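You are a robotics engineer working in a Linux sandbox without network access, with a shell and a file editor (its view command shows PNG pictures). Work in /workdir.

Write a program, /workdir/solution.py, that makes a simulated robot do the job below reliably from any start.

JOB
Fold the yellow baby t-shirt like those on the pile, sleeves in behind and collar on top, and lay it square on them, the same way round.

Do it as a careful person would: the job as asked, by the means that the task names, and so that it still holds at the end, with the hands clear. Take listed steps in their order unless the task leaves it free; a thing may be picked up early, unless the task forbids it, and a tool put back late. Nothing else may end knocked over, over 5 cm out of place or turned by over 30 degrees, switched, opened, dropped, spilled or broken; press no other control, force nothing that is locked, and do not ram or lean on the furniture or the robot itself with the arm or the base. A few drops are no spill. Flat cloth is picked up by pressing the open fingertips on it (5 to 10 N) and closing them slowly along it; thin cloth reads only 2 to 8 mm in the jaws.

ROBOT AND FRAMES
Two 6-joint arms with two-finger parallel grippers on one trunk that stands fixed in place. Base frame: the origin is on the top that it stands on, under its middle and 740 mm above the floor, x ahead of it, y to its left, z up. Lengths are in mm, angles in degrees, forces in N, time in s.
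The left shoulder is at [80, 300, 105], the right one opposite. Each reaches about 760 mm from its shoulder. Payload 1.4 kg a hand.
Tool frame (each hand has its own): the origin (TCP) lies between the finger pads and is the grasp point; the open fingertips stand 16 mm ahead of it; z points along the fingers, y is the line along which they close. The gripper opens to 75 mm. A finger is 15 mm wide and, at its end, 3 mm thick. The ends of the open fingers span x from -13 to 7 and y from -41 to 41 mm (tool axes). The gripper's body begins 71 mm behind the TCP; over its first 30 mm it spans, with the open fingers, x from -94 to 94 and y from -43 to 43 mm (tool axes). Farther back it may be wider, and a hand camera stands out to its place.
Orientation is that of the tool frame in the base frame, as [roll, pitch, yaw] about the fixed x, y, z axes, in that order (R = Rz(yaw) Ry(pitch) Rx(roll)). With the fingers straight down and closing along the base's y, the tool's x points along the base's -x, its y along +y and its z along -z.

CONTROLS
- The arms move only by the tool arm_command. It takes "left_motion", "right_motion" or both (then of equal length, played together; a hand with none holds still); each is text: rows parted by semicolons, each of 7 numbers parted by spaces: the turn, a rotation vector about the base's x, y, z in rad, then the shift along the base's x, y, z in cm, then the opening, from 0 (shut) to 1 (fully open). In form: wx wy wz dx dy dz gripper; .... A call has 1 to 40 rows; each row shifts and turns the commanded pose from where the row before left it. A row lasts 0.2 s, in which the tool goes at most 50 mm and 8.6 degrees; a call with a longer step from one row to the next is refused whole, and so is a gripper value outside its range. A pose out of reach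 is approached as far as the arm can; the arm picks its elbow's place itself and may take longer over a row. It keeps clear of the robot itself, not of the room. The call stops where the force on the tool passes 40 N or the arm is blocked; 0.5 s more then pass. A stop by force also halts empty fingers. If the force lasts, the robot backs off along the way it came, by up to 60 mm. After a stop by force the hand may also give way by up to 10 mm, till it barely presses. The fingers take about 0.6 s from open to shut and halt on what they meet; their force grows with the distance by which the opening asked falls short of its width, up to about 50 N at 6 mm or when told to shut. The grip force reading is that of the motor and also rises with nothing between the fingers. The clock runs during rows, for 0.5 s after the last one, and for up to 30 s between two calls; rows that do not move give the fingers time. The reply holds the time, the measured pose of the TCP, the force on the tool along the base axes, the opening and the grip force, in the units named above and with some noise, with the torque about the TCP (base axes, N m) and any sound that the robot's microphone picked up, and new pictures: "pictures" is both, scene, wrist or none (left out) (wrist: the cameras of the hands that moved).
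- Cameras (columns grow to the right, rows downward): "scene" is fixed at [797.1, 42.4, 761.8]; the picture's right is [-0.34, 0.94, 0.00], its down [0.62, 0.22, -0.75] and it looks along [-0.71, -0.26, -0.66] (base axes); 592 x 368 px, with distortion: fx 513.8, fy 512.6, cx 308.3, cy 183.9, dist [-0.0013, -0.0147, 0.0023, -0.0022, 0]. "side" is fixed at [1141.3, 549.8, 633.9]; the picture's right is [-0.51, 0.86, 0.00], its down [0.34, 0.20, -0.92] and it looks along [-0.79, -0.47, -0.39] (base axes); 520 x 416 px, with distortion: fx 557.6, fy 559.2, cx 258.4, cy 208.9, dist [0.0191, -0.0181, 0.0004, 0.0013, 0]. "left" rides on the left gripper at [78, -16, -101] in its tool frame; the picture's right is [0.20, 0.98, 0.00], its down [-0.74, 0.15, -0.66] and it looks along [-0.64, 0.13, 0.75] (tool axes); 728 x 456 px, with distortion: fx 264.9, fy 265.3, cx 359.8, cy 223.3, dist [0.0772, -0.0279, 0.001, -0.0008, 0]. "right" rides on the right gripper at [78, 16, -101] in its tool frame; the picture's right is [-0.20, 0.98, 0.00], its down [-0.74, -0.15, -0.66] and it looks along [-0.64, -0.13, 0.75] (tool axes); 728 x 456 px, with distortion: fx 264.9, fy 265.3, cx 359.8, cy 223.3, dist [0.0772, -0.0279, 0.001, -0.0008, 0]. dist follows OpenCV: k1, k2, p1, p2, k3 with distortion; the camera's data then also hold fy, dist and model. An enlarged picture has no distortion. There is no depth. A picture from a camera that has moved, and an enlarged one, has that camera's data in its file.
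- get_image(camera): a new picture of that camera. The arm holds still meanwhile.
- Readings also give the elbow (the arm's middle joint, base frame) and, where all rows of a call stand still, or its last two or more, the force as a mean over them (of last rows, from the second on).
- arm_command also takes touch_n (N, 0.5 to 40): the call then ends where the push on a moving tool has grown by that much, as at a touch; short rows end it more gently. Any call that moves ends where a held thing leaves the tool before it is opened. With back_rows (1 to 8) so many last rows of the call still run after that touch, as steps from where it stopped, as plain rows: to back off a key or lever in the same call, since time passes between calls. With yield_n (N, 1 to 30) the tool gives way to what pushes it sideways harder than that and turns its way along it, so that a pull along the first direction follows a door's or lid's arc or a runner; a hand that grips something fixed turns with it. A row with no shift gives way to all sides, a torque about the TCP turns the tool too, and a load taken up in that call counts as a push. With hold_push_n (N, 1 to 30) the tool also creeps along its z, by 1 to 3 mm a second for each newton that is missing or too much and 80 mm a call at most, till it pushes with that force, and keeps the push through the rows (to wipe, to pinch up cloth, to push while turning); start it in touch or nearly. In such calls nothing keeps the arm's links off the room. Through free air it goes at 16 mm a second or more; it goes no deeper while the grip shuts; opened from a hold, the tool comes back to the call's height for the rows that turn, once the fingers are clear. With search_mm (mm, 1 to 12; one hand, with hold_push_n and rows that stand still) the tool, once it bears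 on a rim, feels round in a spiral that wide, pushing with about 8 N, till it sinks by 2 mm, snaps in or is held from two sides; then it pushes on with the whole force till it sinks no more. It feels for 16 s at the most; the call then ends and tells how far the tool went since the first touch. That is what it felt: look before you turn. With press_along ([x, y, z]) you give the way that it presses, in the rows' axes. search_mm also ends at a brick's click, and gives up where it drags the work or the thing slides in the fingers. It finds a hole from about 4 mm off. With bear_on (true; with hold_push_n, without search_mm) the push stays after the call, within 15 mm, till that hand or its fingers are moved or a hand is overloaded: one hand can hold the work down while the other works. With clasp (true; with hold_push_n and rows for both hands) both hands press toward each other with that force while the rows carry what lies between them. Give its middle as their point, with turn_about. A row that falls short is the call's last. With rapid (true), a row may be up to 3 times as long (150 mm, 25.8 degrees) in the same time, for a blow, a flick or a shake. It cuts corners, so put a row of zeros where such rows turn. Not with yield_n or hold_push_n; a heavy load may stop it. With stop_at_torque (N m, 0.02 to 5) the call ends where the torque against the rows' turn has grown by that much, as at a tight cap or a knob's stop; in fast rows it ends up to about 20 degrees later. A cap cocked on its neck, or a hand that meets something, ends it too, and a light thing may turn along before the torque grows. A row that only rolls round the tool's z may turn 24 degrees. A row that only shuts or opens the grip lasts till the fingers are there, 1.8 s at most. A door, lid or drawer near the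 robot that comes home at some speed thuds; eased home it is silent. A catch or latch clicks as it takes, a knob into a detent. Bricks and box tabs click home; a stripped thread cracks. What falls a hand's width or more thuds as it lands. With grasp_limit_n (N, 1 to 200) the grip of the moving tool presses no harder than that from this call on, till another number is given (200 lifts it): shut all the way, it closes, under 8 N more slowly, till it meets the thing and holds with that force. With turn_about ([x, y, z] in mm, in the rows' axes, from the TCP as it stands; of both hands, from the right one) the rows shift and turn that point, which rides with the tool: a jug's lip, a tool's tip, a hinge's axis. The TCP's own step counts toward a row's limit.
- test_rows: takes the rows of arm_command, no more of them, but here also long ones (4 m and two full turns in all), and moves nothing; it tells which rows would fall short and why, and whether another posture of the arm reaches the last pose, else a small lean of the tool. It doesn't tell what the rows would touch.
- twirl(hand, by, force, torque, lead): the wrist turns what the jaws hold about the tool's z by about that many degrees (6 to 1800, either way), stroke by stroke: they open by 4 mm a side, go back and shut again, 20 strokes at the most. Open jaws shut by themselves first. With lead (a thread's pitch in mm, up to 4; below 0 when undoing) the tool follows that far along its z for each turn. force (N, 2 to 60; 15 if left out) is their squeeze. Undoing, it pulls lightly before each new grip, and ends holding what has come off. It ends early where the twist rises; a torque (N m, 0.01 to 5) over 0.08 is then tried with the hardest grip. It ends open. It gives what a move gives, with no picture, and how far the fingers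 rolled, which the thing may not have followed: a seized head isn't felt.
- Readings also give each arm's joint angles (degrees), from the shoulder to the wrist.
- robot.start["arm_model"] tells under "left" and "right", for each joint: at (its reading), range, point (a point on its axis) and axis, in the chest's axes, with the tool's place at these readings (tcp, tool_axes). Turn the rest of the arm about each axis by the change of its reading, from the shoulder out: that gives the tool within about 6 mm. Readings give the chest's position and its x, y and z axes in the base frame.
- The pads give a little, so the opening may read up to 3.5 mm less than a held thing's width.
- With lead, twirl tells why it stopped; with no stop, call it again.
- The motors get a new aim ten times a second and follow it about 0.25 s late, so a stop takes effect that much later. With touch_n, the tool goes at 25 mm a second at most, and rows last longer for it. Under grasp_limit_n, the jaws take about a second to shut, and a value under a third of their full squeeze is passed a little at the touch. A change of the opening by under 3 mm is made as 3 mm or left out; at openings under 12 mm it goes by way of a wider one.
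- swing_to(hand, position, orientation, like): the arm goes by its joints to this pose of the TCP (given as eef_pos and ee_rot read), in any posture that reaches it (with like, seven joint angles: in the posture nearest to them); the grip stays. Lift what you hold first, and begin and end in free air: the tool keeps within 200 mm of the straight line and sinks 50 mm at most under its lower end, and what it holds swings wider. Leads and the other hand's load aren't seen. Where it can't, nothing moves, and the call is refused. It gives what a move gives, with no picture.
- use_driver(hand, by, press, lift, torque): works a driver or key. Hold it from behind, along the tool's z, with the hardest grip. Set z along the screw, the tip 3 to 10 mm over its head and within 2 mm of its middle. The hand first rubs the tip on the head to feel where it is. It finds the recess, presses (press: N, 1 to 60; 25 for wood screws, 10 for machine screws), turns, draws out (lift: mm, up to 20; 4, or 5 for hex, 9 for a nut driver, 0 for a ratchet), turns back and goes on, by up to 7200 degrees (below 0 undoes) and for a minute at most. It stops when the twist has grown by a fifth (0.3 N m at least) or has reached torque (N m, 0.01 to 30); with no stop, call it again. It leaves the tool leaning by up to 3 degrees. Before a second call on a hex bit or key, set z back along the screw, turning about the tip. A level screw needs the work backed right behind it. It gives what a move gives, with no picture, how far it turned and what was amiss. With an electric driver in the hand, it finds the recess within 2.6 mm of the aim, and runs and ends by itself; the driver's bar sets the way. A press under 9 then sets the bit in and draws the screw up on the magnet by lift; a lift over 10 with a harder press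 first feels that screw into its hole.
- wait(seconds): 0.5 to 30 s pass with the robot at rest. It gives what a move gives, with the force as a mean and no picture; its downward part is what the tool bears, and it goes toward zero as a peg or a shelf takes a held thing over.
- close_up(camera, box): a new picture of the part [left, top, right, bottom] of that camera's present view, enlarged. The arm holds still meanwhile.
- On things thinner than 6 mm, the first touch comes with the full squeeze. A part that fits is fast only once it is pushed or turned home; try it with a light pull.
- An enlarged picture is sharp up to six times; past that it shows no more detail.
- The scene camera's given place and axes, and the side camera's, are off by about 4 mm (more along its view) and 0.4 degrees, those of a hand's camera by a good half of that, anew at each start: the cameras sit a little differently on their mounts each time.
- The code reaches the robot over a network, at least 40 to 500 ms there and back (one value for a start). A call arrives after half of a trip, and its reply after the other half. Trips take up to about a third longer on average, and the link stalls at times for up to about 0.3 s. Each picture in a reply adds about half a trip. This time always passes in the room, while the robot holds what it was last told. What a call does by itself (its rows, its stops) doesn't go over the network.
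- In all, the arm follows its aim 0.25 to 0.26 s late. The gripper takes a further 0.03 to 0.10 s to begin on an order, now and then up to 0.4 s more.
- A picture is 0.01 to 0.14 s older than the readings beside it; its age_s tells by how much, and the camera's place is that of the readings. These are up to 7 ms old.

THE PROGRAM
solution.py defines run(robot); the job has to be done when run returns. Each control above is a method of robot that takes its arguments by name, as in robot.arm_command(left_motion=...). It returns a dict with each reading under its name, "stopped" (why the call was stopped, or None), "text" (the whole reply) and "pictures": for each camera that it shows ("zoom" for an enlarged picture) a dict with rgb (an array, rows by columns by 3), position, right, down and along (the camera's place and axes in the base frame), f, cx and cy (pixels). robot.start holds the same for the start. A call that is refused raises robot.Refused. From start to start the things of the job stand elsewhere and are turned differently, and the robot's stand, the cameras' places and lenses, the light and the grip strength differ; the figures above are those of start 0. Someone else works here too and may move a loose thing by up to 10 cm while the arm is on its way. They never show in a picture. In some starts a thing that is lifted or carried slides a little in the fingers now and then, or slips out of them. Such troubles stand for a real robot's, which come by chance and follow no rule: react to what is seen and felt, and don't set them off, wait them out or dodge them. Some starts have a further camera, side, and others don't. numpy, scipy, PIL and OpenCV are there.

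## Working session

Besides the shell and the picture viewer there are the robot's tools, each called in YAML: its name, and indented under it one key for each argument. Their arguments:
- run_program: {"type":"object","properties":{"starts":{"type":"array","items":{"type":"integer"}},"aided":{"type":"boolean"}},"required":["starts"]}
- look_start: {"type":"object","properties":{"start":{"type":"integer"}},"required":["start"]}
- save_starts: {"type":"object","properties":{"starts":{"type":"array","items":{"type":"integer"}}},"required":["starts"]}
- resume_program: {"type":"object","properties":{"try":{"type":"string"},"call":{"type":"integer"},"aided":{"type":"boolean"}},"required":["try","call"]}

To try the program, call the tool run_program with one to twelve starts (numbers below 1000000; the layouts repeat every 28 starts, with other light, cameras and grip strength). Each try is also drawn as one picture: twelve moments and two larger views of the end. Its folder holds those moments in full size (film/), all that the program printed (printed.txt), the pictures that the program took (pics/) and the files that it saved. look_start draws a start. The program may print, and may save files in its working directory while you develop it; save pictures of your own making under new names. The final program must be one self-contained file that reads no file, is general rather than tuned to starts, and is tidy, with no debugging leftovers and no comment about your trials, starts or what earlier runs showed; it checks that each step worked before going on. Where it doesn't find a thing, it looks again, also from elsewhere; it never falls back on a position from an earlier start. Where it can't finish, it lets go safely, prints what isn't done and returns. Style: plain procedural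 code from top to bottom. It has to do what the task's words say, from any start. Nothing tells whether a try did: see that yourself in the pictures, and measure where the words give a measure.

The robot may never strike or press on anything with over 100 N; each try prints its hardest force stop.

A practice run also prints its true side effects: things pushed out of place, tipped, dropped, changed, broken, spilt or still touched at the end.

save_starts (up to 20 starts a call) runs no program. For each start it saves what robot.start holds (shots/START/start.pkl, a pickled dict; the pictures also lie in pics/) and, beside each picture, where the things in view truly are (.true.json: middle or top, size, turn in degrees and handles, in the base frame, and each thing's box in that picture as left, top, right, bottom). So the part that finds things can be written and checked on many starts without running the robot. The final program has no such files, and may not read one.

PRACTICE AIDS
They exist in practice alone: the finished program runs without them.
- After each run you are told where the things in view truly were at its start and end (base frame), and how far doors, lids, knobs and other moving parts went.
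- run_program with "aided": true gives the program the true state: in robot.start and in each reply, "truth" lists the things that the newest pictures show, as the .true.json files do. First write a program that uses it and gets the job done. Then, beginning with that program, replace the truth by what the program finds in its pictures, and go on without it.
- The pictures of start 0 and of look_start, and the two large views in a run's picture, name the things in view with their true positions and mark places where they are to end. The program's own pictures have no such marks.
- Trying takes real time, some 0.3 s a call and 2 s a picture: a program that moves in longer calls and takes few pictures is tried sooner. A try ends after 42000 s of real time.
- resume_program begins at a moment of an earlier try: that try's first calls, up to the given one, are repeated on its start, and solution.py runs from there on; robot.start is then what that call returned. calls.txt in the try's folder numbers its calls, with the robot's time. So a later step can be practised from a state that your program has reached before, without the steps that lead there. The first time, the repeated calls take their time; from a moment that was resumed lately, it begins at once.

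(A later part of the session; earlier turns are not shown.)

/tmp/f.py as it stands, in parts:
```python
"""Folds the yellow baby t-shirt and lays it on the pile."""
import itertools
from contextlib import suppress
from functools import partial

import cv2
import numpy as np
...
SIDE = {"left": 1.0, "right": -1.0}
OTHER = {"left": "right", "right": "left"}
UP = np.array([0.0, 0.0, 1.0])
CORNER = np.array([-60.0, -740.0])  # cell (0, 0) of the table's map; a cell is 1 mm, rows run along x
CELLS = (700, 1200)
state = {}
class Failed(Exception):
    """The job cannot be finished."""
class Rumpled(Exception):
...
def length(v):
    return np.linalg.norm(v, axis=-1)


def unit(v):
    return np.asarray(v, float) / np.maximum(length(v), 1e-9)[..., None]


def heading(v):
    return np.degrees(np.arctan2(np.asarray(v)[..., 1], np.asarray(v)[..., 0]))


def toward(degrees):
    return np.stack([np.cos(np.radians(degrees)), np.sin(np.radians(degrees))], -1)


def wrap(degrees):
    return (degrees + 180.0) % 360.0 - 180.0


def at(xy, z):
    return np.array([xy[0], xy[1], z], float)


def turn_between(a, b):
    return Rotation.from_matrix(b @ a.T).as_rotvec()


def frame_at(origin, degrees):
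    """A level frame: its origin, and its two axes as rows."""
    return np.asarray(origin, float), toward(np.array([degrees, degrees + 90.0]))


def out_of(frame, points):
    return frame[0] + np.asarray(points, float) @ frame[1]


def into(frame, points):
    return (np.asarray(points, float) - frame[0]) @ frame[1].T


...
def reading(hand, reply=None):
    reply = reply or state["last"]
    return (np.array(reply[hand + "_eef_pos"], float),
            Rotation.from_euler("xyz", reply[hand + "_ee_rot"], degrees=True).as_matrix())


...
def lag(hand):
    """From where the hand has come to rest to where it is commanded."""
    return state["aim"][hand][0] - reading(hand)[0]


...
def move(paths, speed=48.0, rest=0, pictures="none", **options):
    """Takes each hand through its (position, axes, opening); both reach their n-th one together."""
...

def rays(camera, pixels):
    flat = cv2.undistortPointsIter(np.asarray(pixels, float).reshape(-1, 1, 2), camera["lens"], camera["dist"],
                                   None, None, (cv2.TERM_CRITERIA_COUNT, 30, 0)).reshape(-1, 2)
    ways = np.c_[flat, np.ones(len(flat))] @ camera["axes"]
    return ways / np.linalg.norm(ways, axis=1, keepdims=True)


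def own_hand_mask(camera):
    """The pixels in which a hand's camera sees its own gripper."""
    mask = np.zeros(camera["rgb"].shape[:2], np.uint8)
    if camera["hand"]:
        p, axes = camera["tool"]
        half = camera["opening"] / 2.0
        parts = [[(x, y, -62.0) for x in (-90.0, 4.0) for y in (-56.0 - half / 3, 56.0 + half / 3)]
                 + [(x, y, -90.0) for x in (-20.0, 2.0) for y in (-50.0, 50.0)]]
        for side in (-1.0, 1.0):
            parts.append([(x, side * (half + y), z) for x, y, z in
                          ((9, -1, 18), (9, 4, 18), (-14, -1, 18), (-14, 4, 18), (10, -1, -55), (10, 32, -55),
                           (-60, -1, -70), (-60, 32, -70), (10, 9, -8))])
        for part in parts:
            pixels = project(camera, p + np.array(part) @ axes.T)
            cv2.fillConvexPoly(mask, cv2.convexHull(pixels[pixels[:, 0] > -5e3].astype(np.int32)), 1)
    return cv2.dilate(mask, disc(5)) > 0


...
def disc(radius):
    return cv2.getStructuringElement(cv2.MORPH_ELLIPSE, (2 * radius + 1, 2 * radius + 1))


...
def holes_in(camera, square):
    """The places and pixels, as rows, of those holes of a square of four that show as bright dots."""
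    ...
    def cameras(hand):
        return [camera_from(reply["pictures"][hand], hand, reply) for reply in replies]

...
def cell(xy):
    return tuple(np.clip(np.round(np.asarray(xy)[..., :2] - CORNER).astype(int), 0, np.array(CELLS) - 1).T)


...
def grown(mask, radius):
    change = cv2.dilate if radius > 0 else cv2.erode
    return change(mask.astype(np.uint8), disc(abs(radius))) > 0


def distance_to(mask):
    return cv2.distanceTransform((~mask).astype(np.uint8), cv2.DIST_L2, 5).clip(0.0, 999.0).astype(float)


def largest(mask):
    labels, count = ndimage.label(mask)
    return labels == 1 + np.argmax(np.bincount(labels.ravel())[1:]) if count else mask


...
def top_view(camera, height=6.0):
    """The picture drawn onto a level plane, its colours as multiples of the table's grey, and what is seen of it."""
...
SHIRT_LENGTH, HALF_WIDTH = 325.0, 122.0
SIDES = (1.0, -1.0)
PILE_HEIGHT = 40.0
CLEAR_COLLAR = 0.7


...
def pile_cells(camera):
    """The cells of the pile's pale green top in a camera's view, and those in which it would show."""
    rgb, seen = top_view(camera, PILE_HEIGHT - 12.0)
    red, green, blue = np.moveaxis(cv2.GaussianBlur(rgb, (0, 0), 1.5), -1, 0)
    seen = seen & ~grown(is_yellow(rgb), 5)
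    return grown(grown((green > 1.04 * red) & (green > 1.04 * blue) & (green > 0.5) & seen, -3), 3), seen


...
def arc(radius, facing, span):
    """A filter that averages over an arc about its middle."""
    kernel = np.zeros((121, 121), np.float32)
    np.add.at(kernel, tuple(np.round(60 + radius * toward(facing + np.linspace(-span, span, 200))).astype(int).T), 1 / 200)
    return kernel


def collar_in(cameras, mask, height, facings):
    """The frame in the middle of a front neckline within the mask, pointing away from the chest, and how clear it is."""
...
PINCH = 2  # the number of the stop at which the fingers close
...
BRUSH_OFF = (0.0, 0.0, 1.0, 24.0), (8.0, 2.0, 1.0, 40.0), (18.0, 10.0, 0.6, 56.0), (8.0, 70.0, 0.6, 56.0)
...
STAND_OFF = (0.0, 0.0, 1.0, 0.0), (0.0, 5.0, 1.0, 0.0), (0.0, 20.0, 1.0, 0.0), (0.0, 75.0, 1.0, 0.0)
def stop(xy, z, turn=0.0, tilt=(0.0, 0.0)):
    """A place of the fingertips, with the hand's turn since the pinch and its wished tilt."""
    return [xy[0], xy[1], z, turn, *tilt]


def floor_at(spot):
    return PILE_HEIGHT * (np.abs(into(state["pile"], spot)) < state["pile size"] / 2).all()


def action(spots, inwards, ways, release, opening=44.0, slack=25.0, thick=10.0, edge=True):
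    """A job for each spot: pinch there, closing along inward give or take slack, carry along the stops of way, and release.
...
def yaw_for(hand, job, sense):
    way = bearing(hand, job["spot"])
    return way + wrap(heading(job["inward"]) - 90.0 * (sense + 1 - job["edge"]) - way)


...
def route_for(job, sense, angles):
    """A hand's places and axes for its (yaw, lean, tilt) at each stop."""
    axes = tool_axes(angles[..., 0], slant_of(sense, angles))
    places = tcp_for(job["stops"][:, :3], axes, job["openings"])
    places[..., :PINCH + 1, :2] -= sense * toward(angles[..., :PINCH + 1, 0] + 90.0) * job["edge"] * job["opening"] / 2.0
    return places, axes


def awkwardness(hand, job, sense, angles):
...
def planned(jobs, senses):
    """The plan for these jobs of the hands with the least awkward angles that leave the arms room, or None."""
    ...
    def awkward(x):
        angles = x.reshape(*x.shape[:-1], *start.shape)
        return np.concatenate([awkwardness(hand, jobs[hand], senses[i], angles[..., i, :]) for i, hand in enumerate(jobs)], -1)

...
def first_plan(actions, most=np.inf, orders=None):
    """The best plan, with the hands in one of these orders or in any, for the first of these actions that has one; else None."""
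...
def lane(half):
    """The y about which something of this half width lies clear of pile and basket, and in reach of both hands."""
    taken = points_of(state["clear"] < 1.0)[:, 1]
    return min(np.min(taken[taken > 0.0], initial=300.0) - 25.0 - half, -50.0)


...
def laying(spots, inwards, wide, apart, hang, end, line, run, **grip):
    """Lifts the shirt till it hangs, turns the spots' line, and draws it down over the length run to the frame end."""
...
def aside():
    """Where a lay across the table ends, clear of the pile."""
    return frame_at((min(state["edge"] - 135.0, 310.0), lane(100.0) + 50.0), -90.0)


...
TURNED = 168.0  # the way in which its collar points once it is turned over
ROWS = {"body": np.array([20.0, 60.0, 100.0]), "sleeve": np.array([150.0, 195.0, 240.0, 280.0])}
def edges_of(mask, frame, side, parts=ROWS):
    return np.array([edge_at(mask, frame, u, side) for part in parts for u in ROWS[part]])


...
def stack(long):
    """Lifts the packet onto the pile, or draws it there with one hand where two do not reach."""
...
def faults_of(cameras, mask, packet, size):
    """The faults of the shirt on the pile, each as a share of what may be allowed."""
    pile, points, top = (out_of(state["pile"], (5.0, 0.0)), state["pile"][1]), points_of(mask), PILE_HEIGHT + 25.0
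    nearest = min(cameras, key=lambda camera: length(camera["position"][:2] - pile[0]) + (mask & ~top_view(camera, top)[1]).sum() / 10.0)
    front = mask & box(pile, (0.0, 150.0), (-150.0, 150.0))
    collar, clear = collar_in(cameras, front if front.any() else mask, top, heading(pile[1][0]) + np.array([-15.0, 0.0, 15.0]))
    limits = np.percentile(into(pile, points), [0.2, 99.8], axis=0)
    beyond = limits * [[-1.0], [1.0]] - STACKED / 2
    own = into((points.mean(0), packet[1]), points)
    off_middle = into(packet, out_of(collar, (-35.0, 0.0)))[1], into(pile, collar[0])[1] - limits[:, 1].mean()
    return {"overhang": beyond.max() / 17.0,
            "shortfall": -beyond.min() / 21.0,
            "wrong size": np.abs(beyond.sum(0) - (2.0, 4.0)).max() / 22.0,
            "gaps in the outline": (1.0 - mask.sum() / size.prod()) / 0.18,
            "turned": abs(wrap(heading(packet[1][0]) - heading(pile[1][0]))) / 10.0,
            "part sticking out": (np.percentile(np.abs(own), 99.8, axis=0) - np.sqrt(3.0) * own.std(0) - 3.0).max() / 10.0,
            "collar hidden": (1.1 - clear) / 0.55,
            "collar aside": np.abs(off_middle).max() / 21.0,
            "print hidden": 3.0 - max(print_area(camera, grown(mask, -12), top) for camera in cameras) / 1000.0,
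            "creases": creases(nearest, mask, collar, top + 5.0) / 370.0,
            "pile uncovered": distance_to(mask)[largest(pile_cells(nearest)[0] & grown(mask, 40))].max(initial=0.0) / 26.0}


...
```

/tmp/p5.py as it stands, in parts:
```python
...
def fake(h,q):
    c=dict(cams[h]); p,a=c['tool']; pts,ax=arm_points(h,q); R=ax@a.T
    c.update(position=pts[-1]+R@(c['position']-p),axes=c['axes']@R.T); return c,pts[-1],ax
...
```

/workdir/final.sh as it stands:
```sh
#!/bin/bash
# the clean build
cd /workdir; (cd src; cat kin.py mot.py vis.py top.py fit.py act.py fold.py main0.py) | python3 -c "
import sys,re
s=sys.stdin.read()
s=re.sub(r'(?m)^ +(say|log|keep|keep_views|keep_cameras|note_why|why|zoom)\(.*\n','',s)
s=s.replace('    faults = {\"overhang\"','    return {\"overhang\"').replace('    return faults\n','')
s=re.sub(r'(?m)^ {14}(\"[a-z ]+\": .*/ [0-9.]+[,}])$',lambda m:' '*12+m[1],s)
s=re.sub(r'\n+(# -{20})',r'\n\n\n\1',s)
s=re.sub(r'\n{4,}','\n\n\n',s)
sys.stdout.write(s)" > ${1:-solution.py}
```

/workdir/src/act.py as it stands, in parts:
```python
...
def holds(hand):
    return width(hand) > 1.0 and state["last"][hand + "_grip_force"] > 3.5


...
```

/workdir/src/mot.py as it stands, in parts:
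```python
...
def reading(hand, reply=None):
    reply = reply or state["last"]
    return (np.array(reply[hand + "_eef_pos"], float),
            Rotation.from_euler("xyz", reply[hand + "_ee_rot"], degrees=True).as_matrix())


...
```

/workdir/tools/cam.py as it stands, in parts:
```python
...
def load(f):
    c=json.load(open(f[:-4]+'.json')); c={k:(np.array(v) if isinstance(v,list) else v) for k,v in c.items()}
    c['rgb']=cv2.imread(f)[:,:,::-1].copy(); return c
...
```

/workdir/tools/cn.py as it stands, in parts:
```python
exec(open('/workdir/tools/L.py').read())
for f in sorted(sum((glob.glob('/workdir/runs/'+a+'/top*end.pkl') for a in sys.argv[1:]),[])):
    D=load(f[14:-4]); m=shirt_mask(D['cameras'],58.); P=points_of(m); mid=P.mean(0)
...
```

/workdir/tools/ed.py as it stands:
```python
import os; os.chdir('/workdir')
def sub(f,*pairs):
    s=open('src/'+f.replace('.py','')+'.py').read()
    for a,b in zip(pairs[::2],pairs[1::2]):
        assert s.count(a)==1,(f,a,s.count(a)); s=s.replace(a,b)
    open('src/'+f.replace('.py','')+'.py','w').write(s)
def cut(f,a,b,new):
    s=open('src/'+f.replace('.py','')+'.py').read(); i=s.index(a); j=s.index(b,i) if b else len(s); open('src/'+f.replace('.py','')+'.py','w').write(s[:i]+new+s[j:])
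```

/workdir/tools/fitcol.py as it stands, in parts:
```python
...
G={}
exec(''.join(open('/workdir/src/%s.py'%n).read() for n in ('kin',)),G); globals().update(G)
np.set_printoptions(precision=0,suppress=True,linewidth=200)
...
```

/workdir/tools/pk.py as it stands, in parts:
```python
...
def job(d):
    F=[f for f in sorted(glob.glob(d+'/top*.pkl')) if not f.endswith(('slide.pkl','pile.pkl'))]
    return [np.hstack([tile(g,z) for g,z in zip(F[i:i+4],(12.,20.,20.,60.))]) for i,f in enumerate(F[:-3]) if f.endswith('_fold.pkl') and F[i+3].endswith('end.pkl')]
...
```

```bash
cd /workdir; python3 - <<'EOF'
exec(open('/workdir/tools/ed.py').read())
sub('kin','OTHER = {"left": "right", "right": "left"}\n','')
cut('vis','def rays(','def own_hand_mask','')
EOF
cd src; for f in kin mot vis top fit act fold main0; do awk -v f=$f 'length>120 && !/^ +(say|log|keep|note_why)\(/{print f":"NR":"$0}' $f.py; done
```

```text
kin:90:HAND_BALLS = np.array([(-14, 0, -11, 14), (-52, 38, -70, 12), (-52, -38, -70, 12), (-88, 42, -100, 14), (-90, -36, -78, 14),
kin:91:                       (-80, 0, -88, 18), (-4, 34, -62, 12), (-4, -34, -62, 12), (88, -20, -112, 19), (35, -12, -112, 12),
kin:162:    squares = (a[0] ** 2).sum(-1)[..., None] + (b[0] ** 2).sum(-1)[..., None, :] - 2.0 * a[0] @ np.swapaxes(b[0], -1, -2)
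kin:168:    level = ndimage.map_coordinates(state["clear"], np.moveaxis(points[..., :2] - CORNER, -1, 0), order=1, mode="nearest")
mot:145:        paths = {hand: [(*step, opening if i >= len(path) - 3 else state["opening"][hand]) for i, step in enumerate(path)]
vis:17:                      axes=camera["axes"] @ turn.T, tool=(true_p, true_axes), opening=(reply or state["last"])[hand + "_width"])
vis:64:        state["aim"][hand] = p - lag(hand) / 2, Rotation.from_rotvec(turn_between(axes, reading(hand)[1]) / 2).as_matrix() @ axes
vis:74:HOLES = np.array([[(60.0 + x, middle + y, 2.0) for x in (-20, 20) for y in (-20, 20)] for middle in (-370, -230, 230, 370)])
vis:123:            shares = best * (attempt % 2) + min(attempt, 1.0) * dice.normal(size=15) * np.r_[2.0, 2.0, 1.0, np.full(12, 1.0 - 0.7 * (attempt % 2))]
vis:126:                seen = [np.reshape([hole for square in HOLES for hole in holes_in(camera, square)], (-1, 5)) for camera in cameras(hand)]
top:49:    grid = np.stack([*np.meshgrid(CORNER[0] + np.arange(0, CELLS[0], 4) + 1.5, CORNER[1] + np.arange(0, CELLS[1], 4) + 1.5,
top:64:        camera["grey"] = np.median(table[table[:, 0] < 1.3 * np.percentile(table[:, 0], 15)], axis=0) if len(table) > 500 else known
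top:77:    return ndimage.binary_fill_holes(grown(grown(yellow | (between & (rgb[..., 2] > min(1.3, 245.0 / camera["grey"][2]))), 3), -3)) & seen, seen
top:84:    misfit = votes.clip(0.0).sum() - cv2.matchTemplate(np.pad(votes, 40), mask[::3, ::3].astype(np.float32), cv2.TM_CCORR)
fit:15:    return cv2.fillConvexPoly(np.zeros(CELLS, np.uint8), np.round(8 * corners[:, ::-1]).astype(np.int32), 1, shift=3) > 0
fit:36:    return [(rim[i], unit(before[i] + after[i]), angles[i]) for i in np.flatnonzero(sharpest & (rim[:, 0] < state["edge"] + 8.0))]
fit:115:    """The frame near this one in which a box of that size gathers the most votes; each mm or degree of change costs inertia."""
fit:126:    """The frame in the middle of the pile, pointing to its collar, and its length and width; None unless all of it shows."""
fit:143:    np.add.at(kernel, tuple(np.round(60 + radius * toward(facing + np.linspace(-span, span, 200))).astype(int).T), 1 / 200)
fit:148:    """The frame in the middle of a front neckline within the mask, pointing away from the chest, and how clear it is."""
fit:154:        lines = np.clip(cv2.morphologyEx(light, cv2.MORPH_BLACKHAT, disc(5)) / 0.12, 0.0, 1.0) * (grown(mask, -2) & seen)[x0:x1, y0:y1]
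fit:157:            seam = arc(50.5, facing + 180.0, 80.0) + 0.4 * arc(38.5, facing + 180.0, 80.0) - arc(60.0, facing + 180.0, 80.0)
fit:159:            found.append((frame_at(CORNER + (x0, y0) + np.unravel_index(score.argmax(), score.shape), facing), score.max()))
act:25:    """A job for each spot: pinch there, closing along inward give or take slack, carry along the stops of way, and release.
act:29:    stops = [np.array([stop(spot, floor_at(spot) + z) for spot in spots]) for z in (thick + 65.0, thick + 14.0, 0.0, 14.0)]
act:36:    stops += [goal + [stop(-back * unit(tilt), rise, 0.0, (share - 1.0) * tilt) for tilt in goal[:, 4:]] for back, rise, share, _ in release]
act:37:    return [dict(number=i, spot=np.asarray(spots[i], float), end=goal[i, :2], inward=unit(inwards[i]), stops=own, marks=marks,
act:38:                 opening=opening, openings=openings, slack=slack, thick=thick, edge=edge) for i, own in enumerate(np.swapaxes(stops, 0, 1))]
act:55:    places[..., :PINCH + 1, :2] -= sense * toward(angles[..., :PINCH + 1, 0] + 90.0) * job["edge"] * job["opening"] / 2.0
act:65:                           0.08 * (yaw[..., [PINCH]] - yaw_for(hand, job, sense)), 0.05 * (twist[..., -8:] - twist[..., [PINCH]]),
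act:80:        start[:, i], free[:, i] = np.c_[ways + rolls, 20.0 * toward(-rolls) * [1.0, senses[i]]], (min(3.0 * job["slack"], 100.0), 80.0, 80.0)
act:84:        return {hand: route_for(jobs[hand], senses[i], x.reshape(*x.shape[:-1], *start.shape)[..., i, :]) for i, hand in enumerate(jobs)}
act:96:        return np.concatenate([awkwardness(hand, jobs[hand], senses[i], angles[..., i, :]) for i, hand in enumerate(jobs)], -1)
act:100:        return np.vstack([block_diag(*np.moveaxis(by_stop, 0, -1)), (awkward(x + 0.01 * np.eye(len(x))) - awkward(x)).T]) / 0.01
act:113:    """The best plan, with the hands in one of these orders or in any, for the first of these actions that has one; else None."""
act:125:    plans = (planned({hand: jobs[job["number"]] for hand, job in plan["jobs"].items()}, plan["senses"]) for jobs in actions)
act:137:    move({hand: [(p + (rise + 22.0 * abs(axes[2, 1])) * UP, axes, 44.0) for rise in (0.0, 2.0, 30.0)] for hand, (p, axes) in poses.items()})
act:149:    """Presses the open fingertips on the cloth, so much deeper in and so many times as long, and closes them along it."""
act:209:    return {hand: [(places[i], axes[i], plan["jobs"][hand]["openings"][i]) for i in numbers] for hand, (places, axes) in plan["routes"].items()}
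act:213:    """Carries the cloth along a part of the way, also if some of it slips out; tells whether all hands still hold it."""
act:233:    plan = first_plan([action(spots, ends - spots, [[stop(end, 0.0)] for end in ends], STAND_OFF, 0.0, slack=90.0, edge=False)])
fold:26:            found += [(length(pile[0][0] - view["position"][:2]), pile) for view, pile in zip(views, map(pile_in, views)) if pile]
fold:35:            state["clear"] = np.minimum(distance_to(pile) - 15.0, distance_to(np.any(list(map(basket_cells, cameras[2:4])), 0))).clip(0.0)
fold:37:    raise Failed("the yellow t-shirt is not to be seen" if "pile" in state else "the pile of folded shirts is not to be seen")
fold:54:    way = [(0.85 * middle + 0.15 * hub, 80.0 + 4.0 * floor_at(middle), 0.0, close, 0.0), ((middle + hub) / 2, 0.85 * hang, 0.4, close, 0.0),
fold:58:    return action(spots, inwards, [[stop(xy + gap / 2 * toward(heading(spot - middle) + share * turn), z, share * turn, tilt * end[1][0])
fold:69:    spots, inwards = [point + (26.0 if edge else 14.0) * inward for point, inward, _ in corners], [inward for _, inward, _ in corners]
fold:81:    """Lays the shirt by the plan. Two hands first draw it taut and go on by the layings for that span, which is returned."""
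fold:124:    """Where the hem is to lie for the shirt to be on the table, with this much room for its left sleeve, and near the robot's middle."""
fold:126:    outline = [(u, min(sleeve, HALF_WIDTH + 25.0)) for u in (0.0, 60.0, 120.0)] + [(u, sleeve) for u in (200.0, 250.0, 300.0)]
fold:133:    return (laying(spots, [hem[1][0]] * 2, apart or 220.0, apart or 204.0, 303.0, end, heading(end[1][1]), run, slack=45.0) for run in runs)
fold:137:    """The plan and the layings that take the shirt face down to the folding place or else part of the way round, and which of the two."""
fold:143:    for direct, end, runs in ((True, frame_at((max(x, 85.0 - 0.7 * y), y), 0.0), (368.0, 340.0)), (False, aside(), (340.0, 290.0, 240.0, 190.0))):
fold:159:    short = [(u - into(frame, end)[0]) * (end[0] < state["edge"] - 12.0) for u, end in zip((304, 325, 315, 325, 304), ends)]
fold:221:    """Slides the shirt by its leading edge to the folding place, unless it lies near enough; gives its cells and frame."""
fold:228:        grips = itertools.product((55.0, 235.0), [-np.sign(y)]) if abs(y) > abs(x) else itertools.product([25.0 if x > 0 else 250.0], SIDES)
fold:252:            ways.append([stop(out_of(frame, (u + slant * (v - start), side * v)), z, 0.0, tilt * out) for v, z, tilt in arch])
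fold:263:    return np.mean(sorted(v for u, v in edges.items() if v > 55.0 and seen[cell(out_of(frame, (u, side * (v + 5.0))))])[-2:] or 0.0)
fold:267:    """Turns these parts of one side onto the back, drawing the sleeve on till the shoulder is seen to be narrow enough."""
fold:297:            arch = [(0.02, 0.2, 0.0), (0.14, 0.4, 0.0), (0.5, 0.47, 5.0), (0.78, 0.39, 15.0), (0.94, 0.26, 25.0), (1.0, 0.14, 35.0)]
fold:307:            parts = [part for part, most in (("body", 100.0), ("sleeve", 128.0)) if edges_of(mask, frame, side, [part]).max() > most]
fold:317:        slope, start = np.polyfit(np.concatenate(list(ROWS.values())), (edges_of(mask, frame, 1.0) - edges_of(mask, frame, -1.0)) / 2, 1)
fold:338:    """Makes sure that the shirt, which lies at this height, is still a packet; gives the cameras and its cells, frame and size."""
fold:349:    """Ways to lift a packet by the corners of its closed end and to lay it, turned over or not, with its collar ahead in goal.
fold:361:            (hover - 292.0, long + 20.0, 0.0), (hover - 182.0, long + 20.0, 1.0), (hover - 40.0, long + 5.0, 1.0), (hover - 8.0, 100.0, 10.0),
fold:362:            (hover, 82.0, 10.0), (0.65 * hover + 0.35 * end, 82.0, 25.0), (0.2 * hover + 0.8 * end, 60.0, 30.0), (end, 24.0, 40.0))]
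fold:369:    """Ways for one hand to draw a packet by its closed end, like a trailer, round a bow and then straight up onto the pile."""
fold:377:        way = [*map(stop, places, heights, turns)] + [stop(out_of(goal, (a, 6.0)), PILE_HEIGHT + z, turns[-1], tilt * goal[1][0])
fold:386:    votes = sum(weight * (2.0 * found - seen) for weight, (found, seen) in zip((0.3, 1.0, 1.0), map(pile_cells, cameras)))
fold:400:        ways = partial(turnings, mask, packet, long, True, frame_at((min(state["edge"] - 145.0, 310.0), lane(110.0)), TURNED))
fold:413:    way = [stop(out_of(pile, (end + u, 0.0)), PILE_HEIGHT - 16.0, 0.0, 30.0 * pile[1][0]) for u in (-25.0, back, back - 25.0)]
fold:414:    plan = 8.0 < back < 45.0 and first_plan([action([way[0][:2]], pile[1][:1], [way], STAND_OFF, 0.0, slack=90.0, thick=60.0, edge=False)])
fold:424:    """Takes the packet to the pile, follows that if it has been moved or the hauled packet has drawn it along, and lays the packet down."""
fold:468:    nearest = min(cameras, key=lambda camera: length(camera["position"][:2] - pile[0]) + (mask & ~top_view(camera, top)[1]).sum() / 10.0)
fold:470:    collar, clear = collar_in(cameras, front if front.any() else mask, top, heading(pile[1][0]) + np.array([-15.0, 0.0, 15.0]))
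fold:480:              "part sticking out": (np.percentile(np.abs(own), 99.8, axis=0) - np.sqrt(3.0) * own.std(0) - 3.0).max() / 10.0,
fold:485:              "pile uncovered": distance_to(mask)[largest(pile_cells(nearest)[0] & grown(mask, 40))].max(initial=0.0) / 26.0}
```

```bash
cd /workdir; cp -r src old/src078pre; cat > /tmp/wrap.txt <<'EOF'
@kin:90-92
HAND_BALLS = np.array([(-14, 0, -11, 14), (-52, 38, -70, 12), (-52, -38, -70, 12), (-88, 42, -100, 14),
                       (-90, -36, -78, 14), (-80, 0, -88, 18), (-4, 34, -62, 12), (-4, -34, -62, 12),
                       (88, -20, -112, 19), (35, -12, -112, 12), (-45, 0, -95, 40), (-45, 0, -150, 37),
                       (-47, 0, -195, 37)], float)  # x, y, z and radius
@kin:162
    squares = (a[0] ** 2).sum(-1)[..., None] + (b[0] ** 2).sum(-1)[..., None, :]
    squares -= 2.0 * a[0] @ np.swapaxes(b[0], -1, -2)
@kin:168
    cells = np.moveaxis(points[..., :2] - CORNER, -1, 0)
    level = ndimage.map_coordinates(state["clear"], cells, order=1, mode="nearest")
@mot:145
        paths = {hand: [(*step, opening if i >= len(path) - 3 else state["opening"][hand])
                        for i, step in enumerate(path)]
@vis:17
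                      axes=camera["axes"] @ turn.T, tool=(true_p, true_axes),
                      opening=(reply or state["last"])[hand + "_width"])
@vis:64
        half_turn = Rotation.from_rotvec(turn_between(axes, reading(hand)[1]) / 2).as_matrix()
        state["aim"][hand] = p - lag(hand) / 2, half_turn @ axes
@vis:74
HOLES = np.array([[(60.0 + x, middle + y, 2.0) for x in (-20, 20) for y in (-20, 20)]
                  for middle in (-370, -230, 230, 370)])
@vis:123
            scatter = min(attempt, 1.0) * np.r_[2.0, 2.0, 1.0, np.full(12, 1.0 - 0.7 * (attempt % 2))]
            shares = best * (attempt % 2) + scatter * dice.normal(size=15)
@vis:126
                seen = [np.reshape([hole for square in HOLES for hole in holes_in(camera, square)], (-1, 5))
                        for camera in cameras(hand)]
@top:49-50
    xs, ys = (CORNER[i] + np.arange(0, CELLS[i], 4) + 1.5 for i in (0, 1))
    grid = np.stack(np.broadcast_arrays(xs[:, None], ys, height), -1)
@top:64
        camera["grey"] = known
        if len(table) > 500:
            camera["grey"] = np.median(table[table[:, 0] < 1.3 * np.percentile(table[:, 0], 15)], axis=0)
@top:77
    white = rgb[..., 2] > min(1.3, 245.0 / camera["grey"][2])
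    return ndimage.binary_fill_holes(grown(grown(yellow | (between & white), 3), -3)) & seen, seen
@top:84
    matches = cv2.matchTemplate(np.pad(votes, 40), mask[::3, ::3].astype(np.float32), cv2.TM_CCORR)
    misfit = votes.clip(0.0).sum() - matches
@fit:15
    eighths = np.round(8 * corners[:, ::-1]).astype(np.int32)
    return cv2.fillConvexPoly(np.zeros(CELLS, np.uint8), eighths, 1, shift=3) > 0
@fit:36
    on_table = rim[:, 0] < state["edge"] + 8.0
    return [(rim[i], unit(before[i] + after[i]), angles[i]) for i in np.flatnonzero(sharpest & on_table)]
@fit:115
    """The frame near this one in which a box of that size gathers the most votes, less inertia per mm or degree."""
@fit:126
    """The frame in the middle of the pile, pointing to its collar, and its size; None unless all of it shows."""
@fit:143
    points = 60 + radius * toward(facing + np.linspace(-span, span, 200))
    np.add.at(kernel, tuple(np.round(points).astype(int).T), 1 / 200)
@fit:148
    """The frame in the middle of a front neckline within the mask, pointing away from the chest, and its clarity."""
@fit:154
        lines = np.clip(cv2.morphologyEx(light, cv2.MORPH_BLACKHAT, disc(5)) / 0.12, 0.0, 1.0)
        lines *= (grown(mask, -2) & seen)[x0:x1, y0:y1]
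@fit:157-159
            seam = sum(weight * arc(radius, facing + 180.0, 80.0) for radius, weight in NECKLINE)
            score = cv2.filter2D(thick, -1, seam, borderType=cv2.BORDER_CONSTANT)
            middle = CORNER + (x0, y0) + np.unravel_index(score.argmax(), score.shape)
            found.append((frame_at(middle, facing), score.max()))
@act:25
    """A job for each spot: pinch there, closing along inward give or take slack, carry along way, and release.
@act:29
    stops = [np.array([stop(spot, floor_at(spot) + z) for spot in spots])
             for z in (thick + 65.0, thick + 14.0, 0.0, 14.0)]
@act:36-38
    stops += [goal + [stop(-back * unit(tilt), rise, 0.0, (share - 1.0) * tilt) for tilt in goal[:, 4:]]
              for back, rise, share, _ in release]
    return [dict(number=i, spot=np.asarray(spots[i], float), end=goal[i, :2], inward=unit(inwards[i]), stops=own,
                 marks=marks, opening=opening, openings=openings, slack=slack, thick=thick, edge=edge)
            for i, own in enumerate(np.swapaxes(stops, 0, 1))]
@act:55
    if job["edge"]:
        places[..., :PINCH + 1, :2] -= sense * toward(angles[..., :PINCH + 1, 0] + 90.0) * job["opening"] / 2.0
@act:65
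                           0.08 * (yaw[..., [PINCH]] - yaw_for(hand, job, sense)),
                           0.05 * (twist[..., -8:] - twist[..., [PINCH]]),
@act:80
        start[:, i] = np.c_[ways + rolls, 20.0 * toward(-rolls) * [1.0, senses[i]]]
        free[:, i] = min(3.0 * job["slack"], 100.0), 80.0, 80.0
@act:84
        angles = x.reshape(*x.shape[:-1], *start.shape)
        return {hand: route_for(jobs[hand], senses[i], angles[..., i, :]) for i, hand in enumerate(jobs)}
@act:96
        return np.concatenate([awkwardness(hand, jobs[hand], senses[i], angles[..., i, :])
                               for i, hand in enumerate(jobs)], -1)
@act:100
        by_angle = awkward(x + 0.01 * np.eye(len(x))) - awkward(x)
        return np.vstack([block_diag(*np.moveaxis(by_stop, 0, -1)), by_angle.T]) / 0.01
@act:113
    """The best plan, with the hands in one of these orders or in any, for the first action that has one; else None."""
@act:125
    plans = (planned({hand: jobs[job["number"]] for hand, job in plan["jobs"].items()}, plan["senses"])
             for jobs in actions)
@act:137
    move({hand: [(p + (rise + 22.0 * abs(axes[2, 1])) * UP, axes, 44.0) for rise in (0.0, 2.0, 30.0)]
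          for hand, (p, axes) in poses.items()})
@act:149
    """Presses the open fingertips on the cloth, that much deeper in and longer, and closes them along it."""
@act:209
    return {hand: [(places[i], axes[i], plan["jobs"][hand]["openings"][i]) for i in numbers]
            for hand, (places, axes) in plan["routes"].items()}
@act:213
    """Carries the cloth along a part of the way, also if some of it slips out; tells whether all hands still hold."""
@act:233
    ways = [[stop(end, 0.0)] for end in ends]
    plan = first_plan([action(spots, ends - spots, ways, STAND_OFF, 0.0, slack=90.0, edge=False)])
@fold:26
            found += [(length(pile[0][0] - view["position"][:2]), pile)
                      for view, pile in zip(views, map(pile_in, views)) if pile]
@fold:35
            basket = np.any(list(map(basket_cells, cameras[2:4])), 0)
            state["clear"] = np.minimum(distance_to(pile) - 15.0, distance_to(basket)).clip(0.0)
@fold:37
    raise Failed("it is not to be seen" if "pile" in state else "the pile of folded shirts is not to be seen")
@fold:54
    way = [(0.85 * middle + 0.15 * hub, 80.0 + 4.0 * floor_at(middle), 0.0, close, 0.0),
           ((middle + hub) / 2, 0.85 * hang, 0.4, close, 0.0),
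@fold:58-59
    ways = [[stop(xy + gap / 2 * toward(heading(spot - middle) + share * turn), z, share * turn, tilt * end[1][0])
             for xy, z, share, gap, tilt in way] for spot in spots]
    return action(spots, inwards, ways, BRUSH_OFF, **grip)
@fold:69
    spots = [point + (26.0 if edge else 14.0) * inward for point, inward, _ in corners]
    inwards = [inward for _, inward, _ in corners]
@fold:81
    """Lays the shirt by the plan. Two hands first draw it taut and go on by the layings for that span; gives it."""
@fold:124
    """Where the hem is to lie for the shirt to be on the table, with this much room for its left sleeve."""
@fold:126
    outline = [(u, min(sleeve, HALF_WIDTH + 25.0)) for u in (0.0, 60.0, 120.0)]
    outline += [(u, sleeve) for u in (200.0, 250.0, 300.0)]
@fold:133
    return (laying(spots, [hem[1][0]] * 2, apart or 220.0, apart or 204.0, 303.0, end, heading(end[1][1]), run,
                   slack=45.0) for run in runs)
@fold:137
    """The plan and the layings that take the shirt face down to the folding place or else part of the way round.

    Also tells whether they go all the way.
    """
@fold:143
    for direct, end, runs in ((True, frame_at((max(x, 85.0 - 0.7 * y), y), 0.0), (368.0, 340.0)),
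                              (False, aside(), (340.0, 290.0, 240.0, 190.0))):
@fold:159
    short = [(u - into(frame, end)[0]) * (end[0] < state["edge"] - 12.0)
             for u, end in zip((304, 325, 315, 325, 304), ends)]
@fold:221
    """Slides the shirt by its leading edge to the folding place, unless it is near it; gives its cells and frame."""
@fold:228
        if abs(y) > abs(x):
            grips = [(u, -np.sign(y)) for u in (55.0, 235.0)]
        else:
            grips = [(25.0 if x > 0 else 250.0, side) for side in SIDES]
@fold:252
            ways.append([stop(out_of(frame, (u + slant * (v - start), side * v)), z, 0.0, tilt * out)
                         for v, z, tilt in arch])
@fold:263
    sure = [v for u, v in edges.items() if v > 55.0 and seen[cell(out_of(frame, (u, side * (v + 5.0))))]]
    return np.mean(sorted(sure)[-2:] or 0.0)
@fold:267
    """Turns these parts of one side onto the back, drawing the sleeve on till the shoulder is seen to be narrow."""
@fold:297
            arch = [(0.02, 0.2, 0.0), (0.14, 0.4, 0.0), (0.5, 0.47, 5.0), (0.78, 0.39, 15.0), (0.94, 0.26, 25.0),
                    (1.0, 0.14, 35.0)]
@fold:307
            parts = [part for part, most in (("body", 100.0), ("sleeve", 128.0))
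                     if edges_of(mask, frame, side, [part]).max() > most]
@fold:317
        middles = (edges_of(mask, frame, 1.0) - edges_of(mask, frame, -1.0)) / 2
        slope, start = np.polyfit(np.concatenate(list(ROWS.values())), middles, 1)
@fold:338
    """Makes sure that the shirt, lying at this height, is a packet; gives the cameras and its cells, frame and size."""
@fold:349
    """Ways to lift a packet by the corners of its closed end and to lay it in goal, turned over or not, collar ahead.
@fold:361-362
            (hover - 292.0, long + 20.0, 0.0), (hover - 182.0, long + 20.0, 1.0), (hover - 40.0, long + 5.0, 1.0),
            (hover - 8.0, 100.0, 10.0), (hover, 82.0, 10.0), (0.65 * hover + 0.35 * end, 82.0, 25.0),
            (0.2 * hover + 0.8 * end, 60.0, 30.0), (end, 24.0, 40.0))]
@fold:369
    """Ways for one hand to draw a packet by its closed end, like a trailer, round a bow and straight onto the pile."""
@fold:377-378
        way = list(map(stop, places, heights, turns))
        way += [stop(out_of(goal, (a, 6.0)), PILE_HEIGHT + z, turns[-1], tilt * goal[1][0])
                for a, z, tilt in ((-46.0, 42.0, 20.0), (-58.0, 26.0, 30.0))]
@fold:386
    votes = sum(weight * (2.0 * found - seen)
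                for weight, (found, seen) in zip((0.3, 1.0, 1.0), map(pile_cells, cameras)))
@fold:400
        goal = frame_at((min(state["edge"] - 145.0, 310.0), lane(110.0)), TURNED)
        ways = partial(turnings, mask, packet, long, True, goal)
@fold:413-414
    way = [stop(out_of(pile, (end + u, 0.0)), PILE_HEIGHT - 16.0, 0.0, 30.0 * pile[1][0])
           for u in (-25.0, back, back - 25.0)]
    push = action([way[0][:2]], pile[1][:1], [way], STAND_OFF, 0.0, slack=90.0, thick=60.0, edge=False)
    plan = 8.0 < back < 45.0 and first_plan([push])
@fold:424
    """Takes the packet to the pile, follows that if it has been moved or drawn along, and lays the packet down."""
@fold:468
    nearest = min(cameras, key=lambda camera: (length(camera["position"][:2] - pile[0])
                                               + (mask & ~top_view(camera, top)[1]).sum() / 10.0))
@fold:470
    facings = heading(pile[1][0]) + np.array([-15.0, 0.0, 15.0])
    collar, clear = collar_in(cameras, front if front.any() else mask, top, facings)
@fold:480
              "part sticking out": (sticking_out.max() - 3.0) / 10.0,
@fold:485
              "pile uncovered": distance_to(mask)[uncovered].max(initial=0.0) / 26.0}
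EOF
python3 - <<'EOF'
import re,collections
exec(open('/workdir/tools/ed.py').read())
E=collections.defaultdict(list)
for m in re.finditer(r'(?ms)^@(\w+):(\d+)(?:-(\d+))?\n(.*?)(?=^@|\Z)',open('/tmp/wrap.txt').read()):
    E[m[1]].append((int(m[2]),int(m[3] or m[2]),m[4]))
for f,es in E.items():
    L=open('src/%s.py'%f).readlines()
    for a,b,t in sorted(es,reverse=True): L[a-1:b]=[t]
    open('src/%s.py'%f,'w').write(''.join(L))
sub('fold','''    off_middle = into''','''    sticking_out = np.percentile(np.abs(own), 99.8, axis=0) - np.sqrt(3.0) * own.std(0)
    uncovered = largest(pile_cells(nearest)[0] & grown(mask, 40))
    off_middle = into''')
sub('fit','CLEAR_COLLAR = 0.7\n','''NECKLINE = (50.5, 1.0), (38.5, 0.4), (60.0, -1.0)  # radii about the front neckline's middle, and how dark they are
CLEAR_COLLAR = 0.7
''')
sub('kin','"""Folds the yellow baby t-shirt and lays it on the pile."""','''"""Folds the yellow baby t-shirt and lays it on the pile.

The arms calibrate their cameras, spread the shirt out face down, turn its sides with the sleeves and then its hem
onto the back, turn the packet over and lay it on the pile. The table is looked over after every step, and a shirt
that has not come out neat is spread out and folded anew. Lengths are in mm, angles in degrees.
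"""''')
EOF
diff -r old/src078pre src | grep -c '^>' ; ./final.sh /tmp/f.py; awk 'length>120' /tmp/f.py; wc -l /tmp/f.py; python3 -c "import ast;ast.parse(open('/tmp/f.py').read())"; sed -n '/^def faults_of/,$p' /tmp/f.py; head -5 runs/077_start259/calls.txt | cut -c1-200; ls runs/077_start259/pics | head -5; cat runs/077_start259/pics/001_left.json
```

```text
149
1532 /tmp/f.py
def faults_of(cameras, mask, packet, size):
    """The faults of the shirt on the pile, each as a share of what may be allowed."""
    pile, points, top = (out_of(state["pile"], (5.0, 0.0)), state["pile"][1]), points_of(mask), PILE_HEIGHT + 25.0
    nearest = min(cameras, key=lambda camera: (length(camera["position"][:2] - pile[0])
                                               + (mask & ~top_view(camera, top)[1]).sum() / 10.0))
    front = mask & box(pile, (0.0, 150.0), (-150.0, 150.0))
    facings = heading(pile[1][0]) + np.array([-15.0, 0.0, 15.0])
    collar, clear = collar_in(cameras, front if front.any() else mask, top, facings)
    limits = np.percentile(into(pile, points), [0.2, 99.8], axis=0)
    beyond = limits * [[-1.0], [1.0]] - STACKED / 2
    own = into((points.mean(0), packet[1]), points)
    sticking_out = np.percentile(np.abs(own), 99.8, axis=0) - np.sqrt(3.0) * own.std(0)
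    uncovered = largest(pile_cells(nearest)[0] & grown(mask, 40))
    off_middle = into(packet, out_of(collar, (-35.0, 0.0)))[1], into(pile, collar[0])[1] - limits[:, 1].mean()
    return {"overhang": beyond.max() / 17.0,
            "shortfall": -beyond.min() / 21.0,
            "wrong size": np.abs(beyond.sum(0) - (2.0, 4.0)).max() / 22.0,
            "gaps in the outline": (1.0 - mask.sum() / size.prod()) / 0.18,
            "turned": abs(wrap(heading(packet[1][0]) - heading(pile[1][0]))) / 10.0,
            "part sticking out": (sticking_out.max() - 3.0) / 10.0,
            "collar hidden": (1.1 - clear) / 0.55,
            "collar aside": np.abs(off_middle).max() / 21.0,
            "print hidden": 3.0 - max(print_area(camera, grown(mask, -12), top) for camera in cameras) / 1000.0,
            "creases": creases(nearest, mask, collar, top + 5.0) / 370.0,
            "pile uncovered": distance_to(mask)[uncovered].max(initial=0.0) / 26.0}


def check_stack():
    """Makes sure that the shirt lies neat and square on the pile; the first tries are judged the most strictly."""
    faults = faults_of(*find_packet(PILE_HEIGHT, heading(state["pile"][1][0])))
    worst = max(faults, key=faults.get)
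    if faults[worst] < min(0.8 + state["steps"] / 200.0, 1.0):
        return
    if state["steps"] > MOST_STEPS - 20:
        raise Failed(f"it lies folded on the pile, but with a fault ({worst})")
    raise Rumpled


# ---------------------------------------------------------------- the job

def run(robot):
    begin(robot)
    try:
        if not (calibrate() or calibrate()):
            raise Failed("the hands' cameras cannot be calibrated on the arms' base plates")
        find_table()
        while True:
            with suppress(Rumpled):
                mask, frame = flatten()
                frame = fold(mask, frame)
                long = turn_over(frame)
                stack(long)
                check_stack()
                break
        print("The t-shirt lies folded on the pile.")
    except (Failed, robot.Refused) as failure:
        with suppress(robot.Refused):
            put_down()
        print("Not done: the t-shirt is not neatly folded and stacked:", failure)
1 2.4 s arm_command
2 4.1 s arm_command
3 8.0 s arm_command
4 10.5 s arm_command
5 12.6 s arm_command
000_left.json
000_left.png
000_right.json
000_right.png
000_scene.json
{"position": [268.9, 234.6, 279.8], "right": [-0.9721, -0.1032, -0.2106], "down": [-0.1493, 0.965, 0.2158], "along": [0.181, 0.2413, -0.9534], "f": 264.9, "cx": 359.8, "cy": 223.3, "fy": 265.3, "dist": [0.0772, -0.0279, 0.001, -0.0008, 0], "model": "radial", "age_s": 0.039}
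```

```bash
cd /workdir; cat > tools/fake.py <<'EOF'
# fake.py PROGRAM RUN : plays a program against a run's saved pictures with ideal arms; writes its commands
import sys,glob,pickle,numpy as np,os
from scipy.spatial.transform import Rotation as R
G={}; exec(open(sys.argv[1]).read(),G)
for n in 'say log keep keep_views keep_cameras note_why zoom'.split():
    if n in G: G[n]=lambda *a,**k:None
d='/workdir/runs/'+sys.argv[2]; ld=lambda f:pickle.load(open(f,'rb'))
tops=[f for f in sorted(glob.glob(d+'/top*.pkl')) if 'pile' not in f]
looks=[c for D in sorted(map(ld,glob.glob(d+'/held*.pkl')+glob.glob(d+'/top*pile.pkl')),key=lambda D:D['time']) for c in D['cameras']]
class Robot:
    class Refused(Exception): pass
    def __init__(s):
        s.p={'left':np.array([400,297,124.]),'right':np.array([400,-296,130.])}; s.r={h:R.from_euler('xyz',[180,0,180],degrees=True) for h in s.p}; s.w={h:75. for h in s.p}; s.out=[]; s.start=s.reply()
    def reply(s):
        o=dict(text='',stopped=None,pictures={},time_s=0)
        for h in s.p: o.update({h+'_eef_pos':s.p[h].copy(),h+'_ee_rot':s.r[h].as_euler('xyz',degrees=True),h+'_width':max(s.w[h],3.),h+'_grip_force':20})
        return o
    def arm_command(s,**k):
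        if len(s.out)==int(os.environ.get('REFUSE',-1)): s.out.append('refused'); raise s.Refused('test')
        for h in s.p:
            for row in filter(None,k.get(h+'_motion','').split(';')):
                v=np.array(row.split(),float); s.r[h]=R.from_rotvec(v[:3])*s.r[h]; s.p[h]=s.p[h]+10*v[3:6]; s.w[h]=75*v[6]
        s.out.append(str([[s.p[h].round().tolist(),s.w[h]] for h in s.p])+str({a:b for a,b in k.items() if 'motion' not in a})); return s.reply()
cur=[-1]; first=[True]
def views_from(goals,opening=0.):
    G['swing'](goals,opening)
    if goals is G['ASIDE']: cur[0]+=1
    if cur[0]>=len(tops): raise G['Failed']('no more pictures')
    c=ld(tops[max(cur[0],0)])['cameras']; return c[2:4] if goals is G['ASIDE'] else c[:2]
def calibrate(): G['state']['errors']=ld(tops[0])['state']['errors']; return True
G.update(views_from=views_from,calibrate=calibrate,look=lambda n:looks.pop(0))
r=Robot(); G['run'](r); open(sys.argv[3],'w').write('\n'.join(r.out)); print(len(r.out),G['state']['steps'])
EOF
(cd old/src077; cat kin.py mot.py vis.py top.py fit.py act.py fold.py dbg.py main0.py) > /tmp/o.py; nproc; cd /tmp; for s in 259 260 256; do for v in o f; do (OMP_NUM_THREADS=1 timeout 550 python3 /workdir/tools/fake.py /tmp/$v.py 077_start$s /tmp/$v$s.txt 2>&1 | tail -4 | sed "s/^/$v$s /") & done; done; wait; for s in 259 260 256; do diff o$s.txt f$s.txt | wc -l; done
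```

```text
2
f256 The t-shirt lies folded on the pile.
f256 88 10
f259 The t-shirt lies folded on the pile.
f259 107 12
o256 The t-shirt lies folded on the pile.
o256 88 10
o259 The t-shirt lies folded on the pile.
o259 107 12
o260 The t-shirt lies folded on the pile.
o260 226 27
f260 The t-shirt lies folded on the pile.
f260 226 27
0
0
0
```

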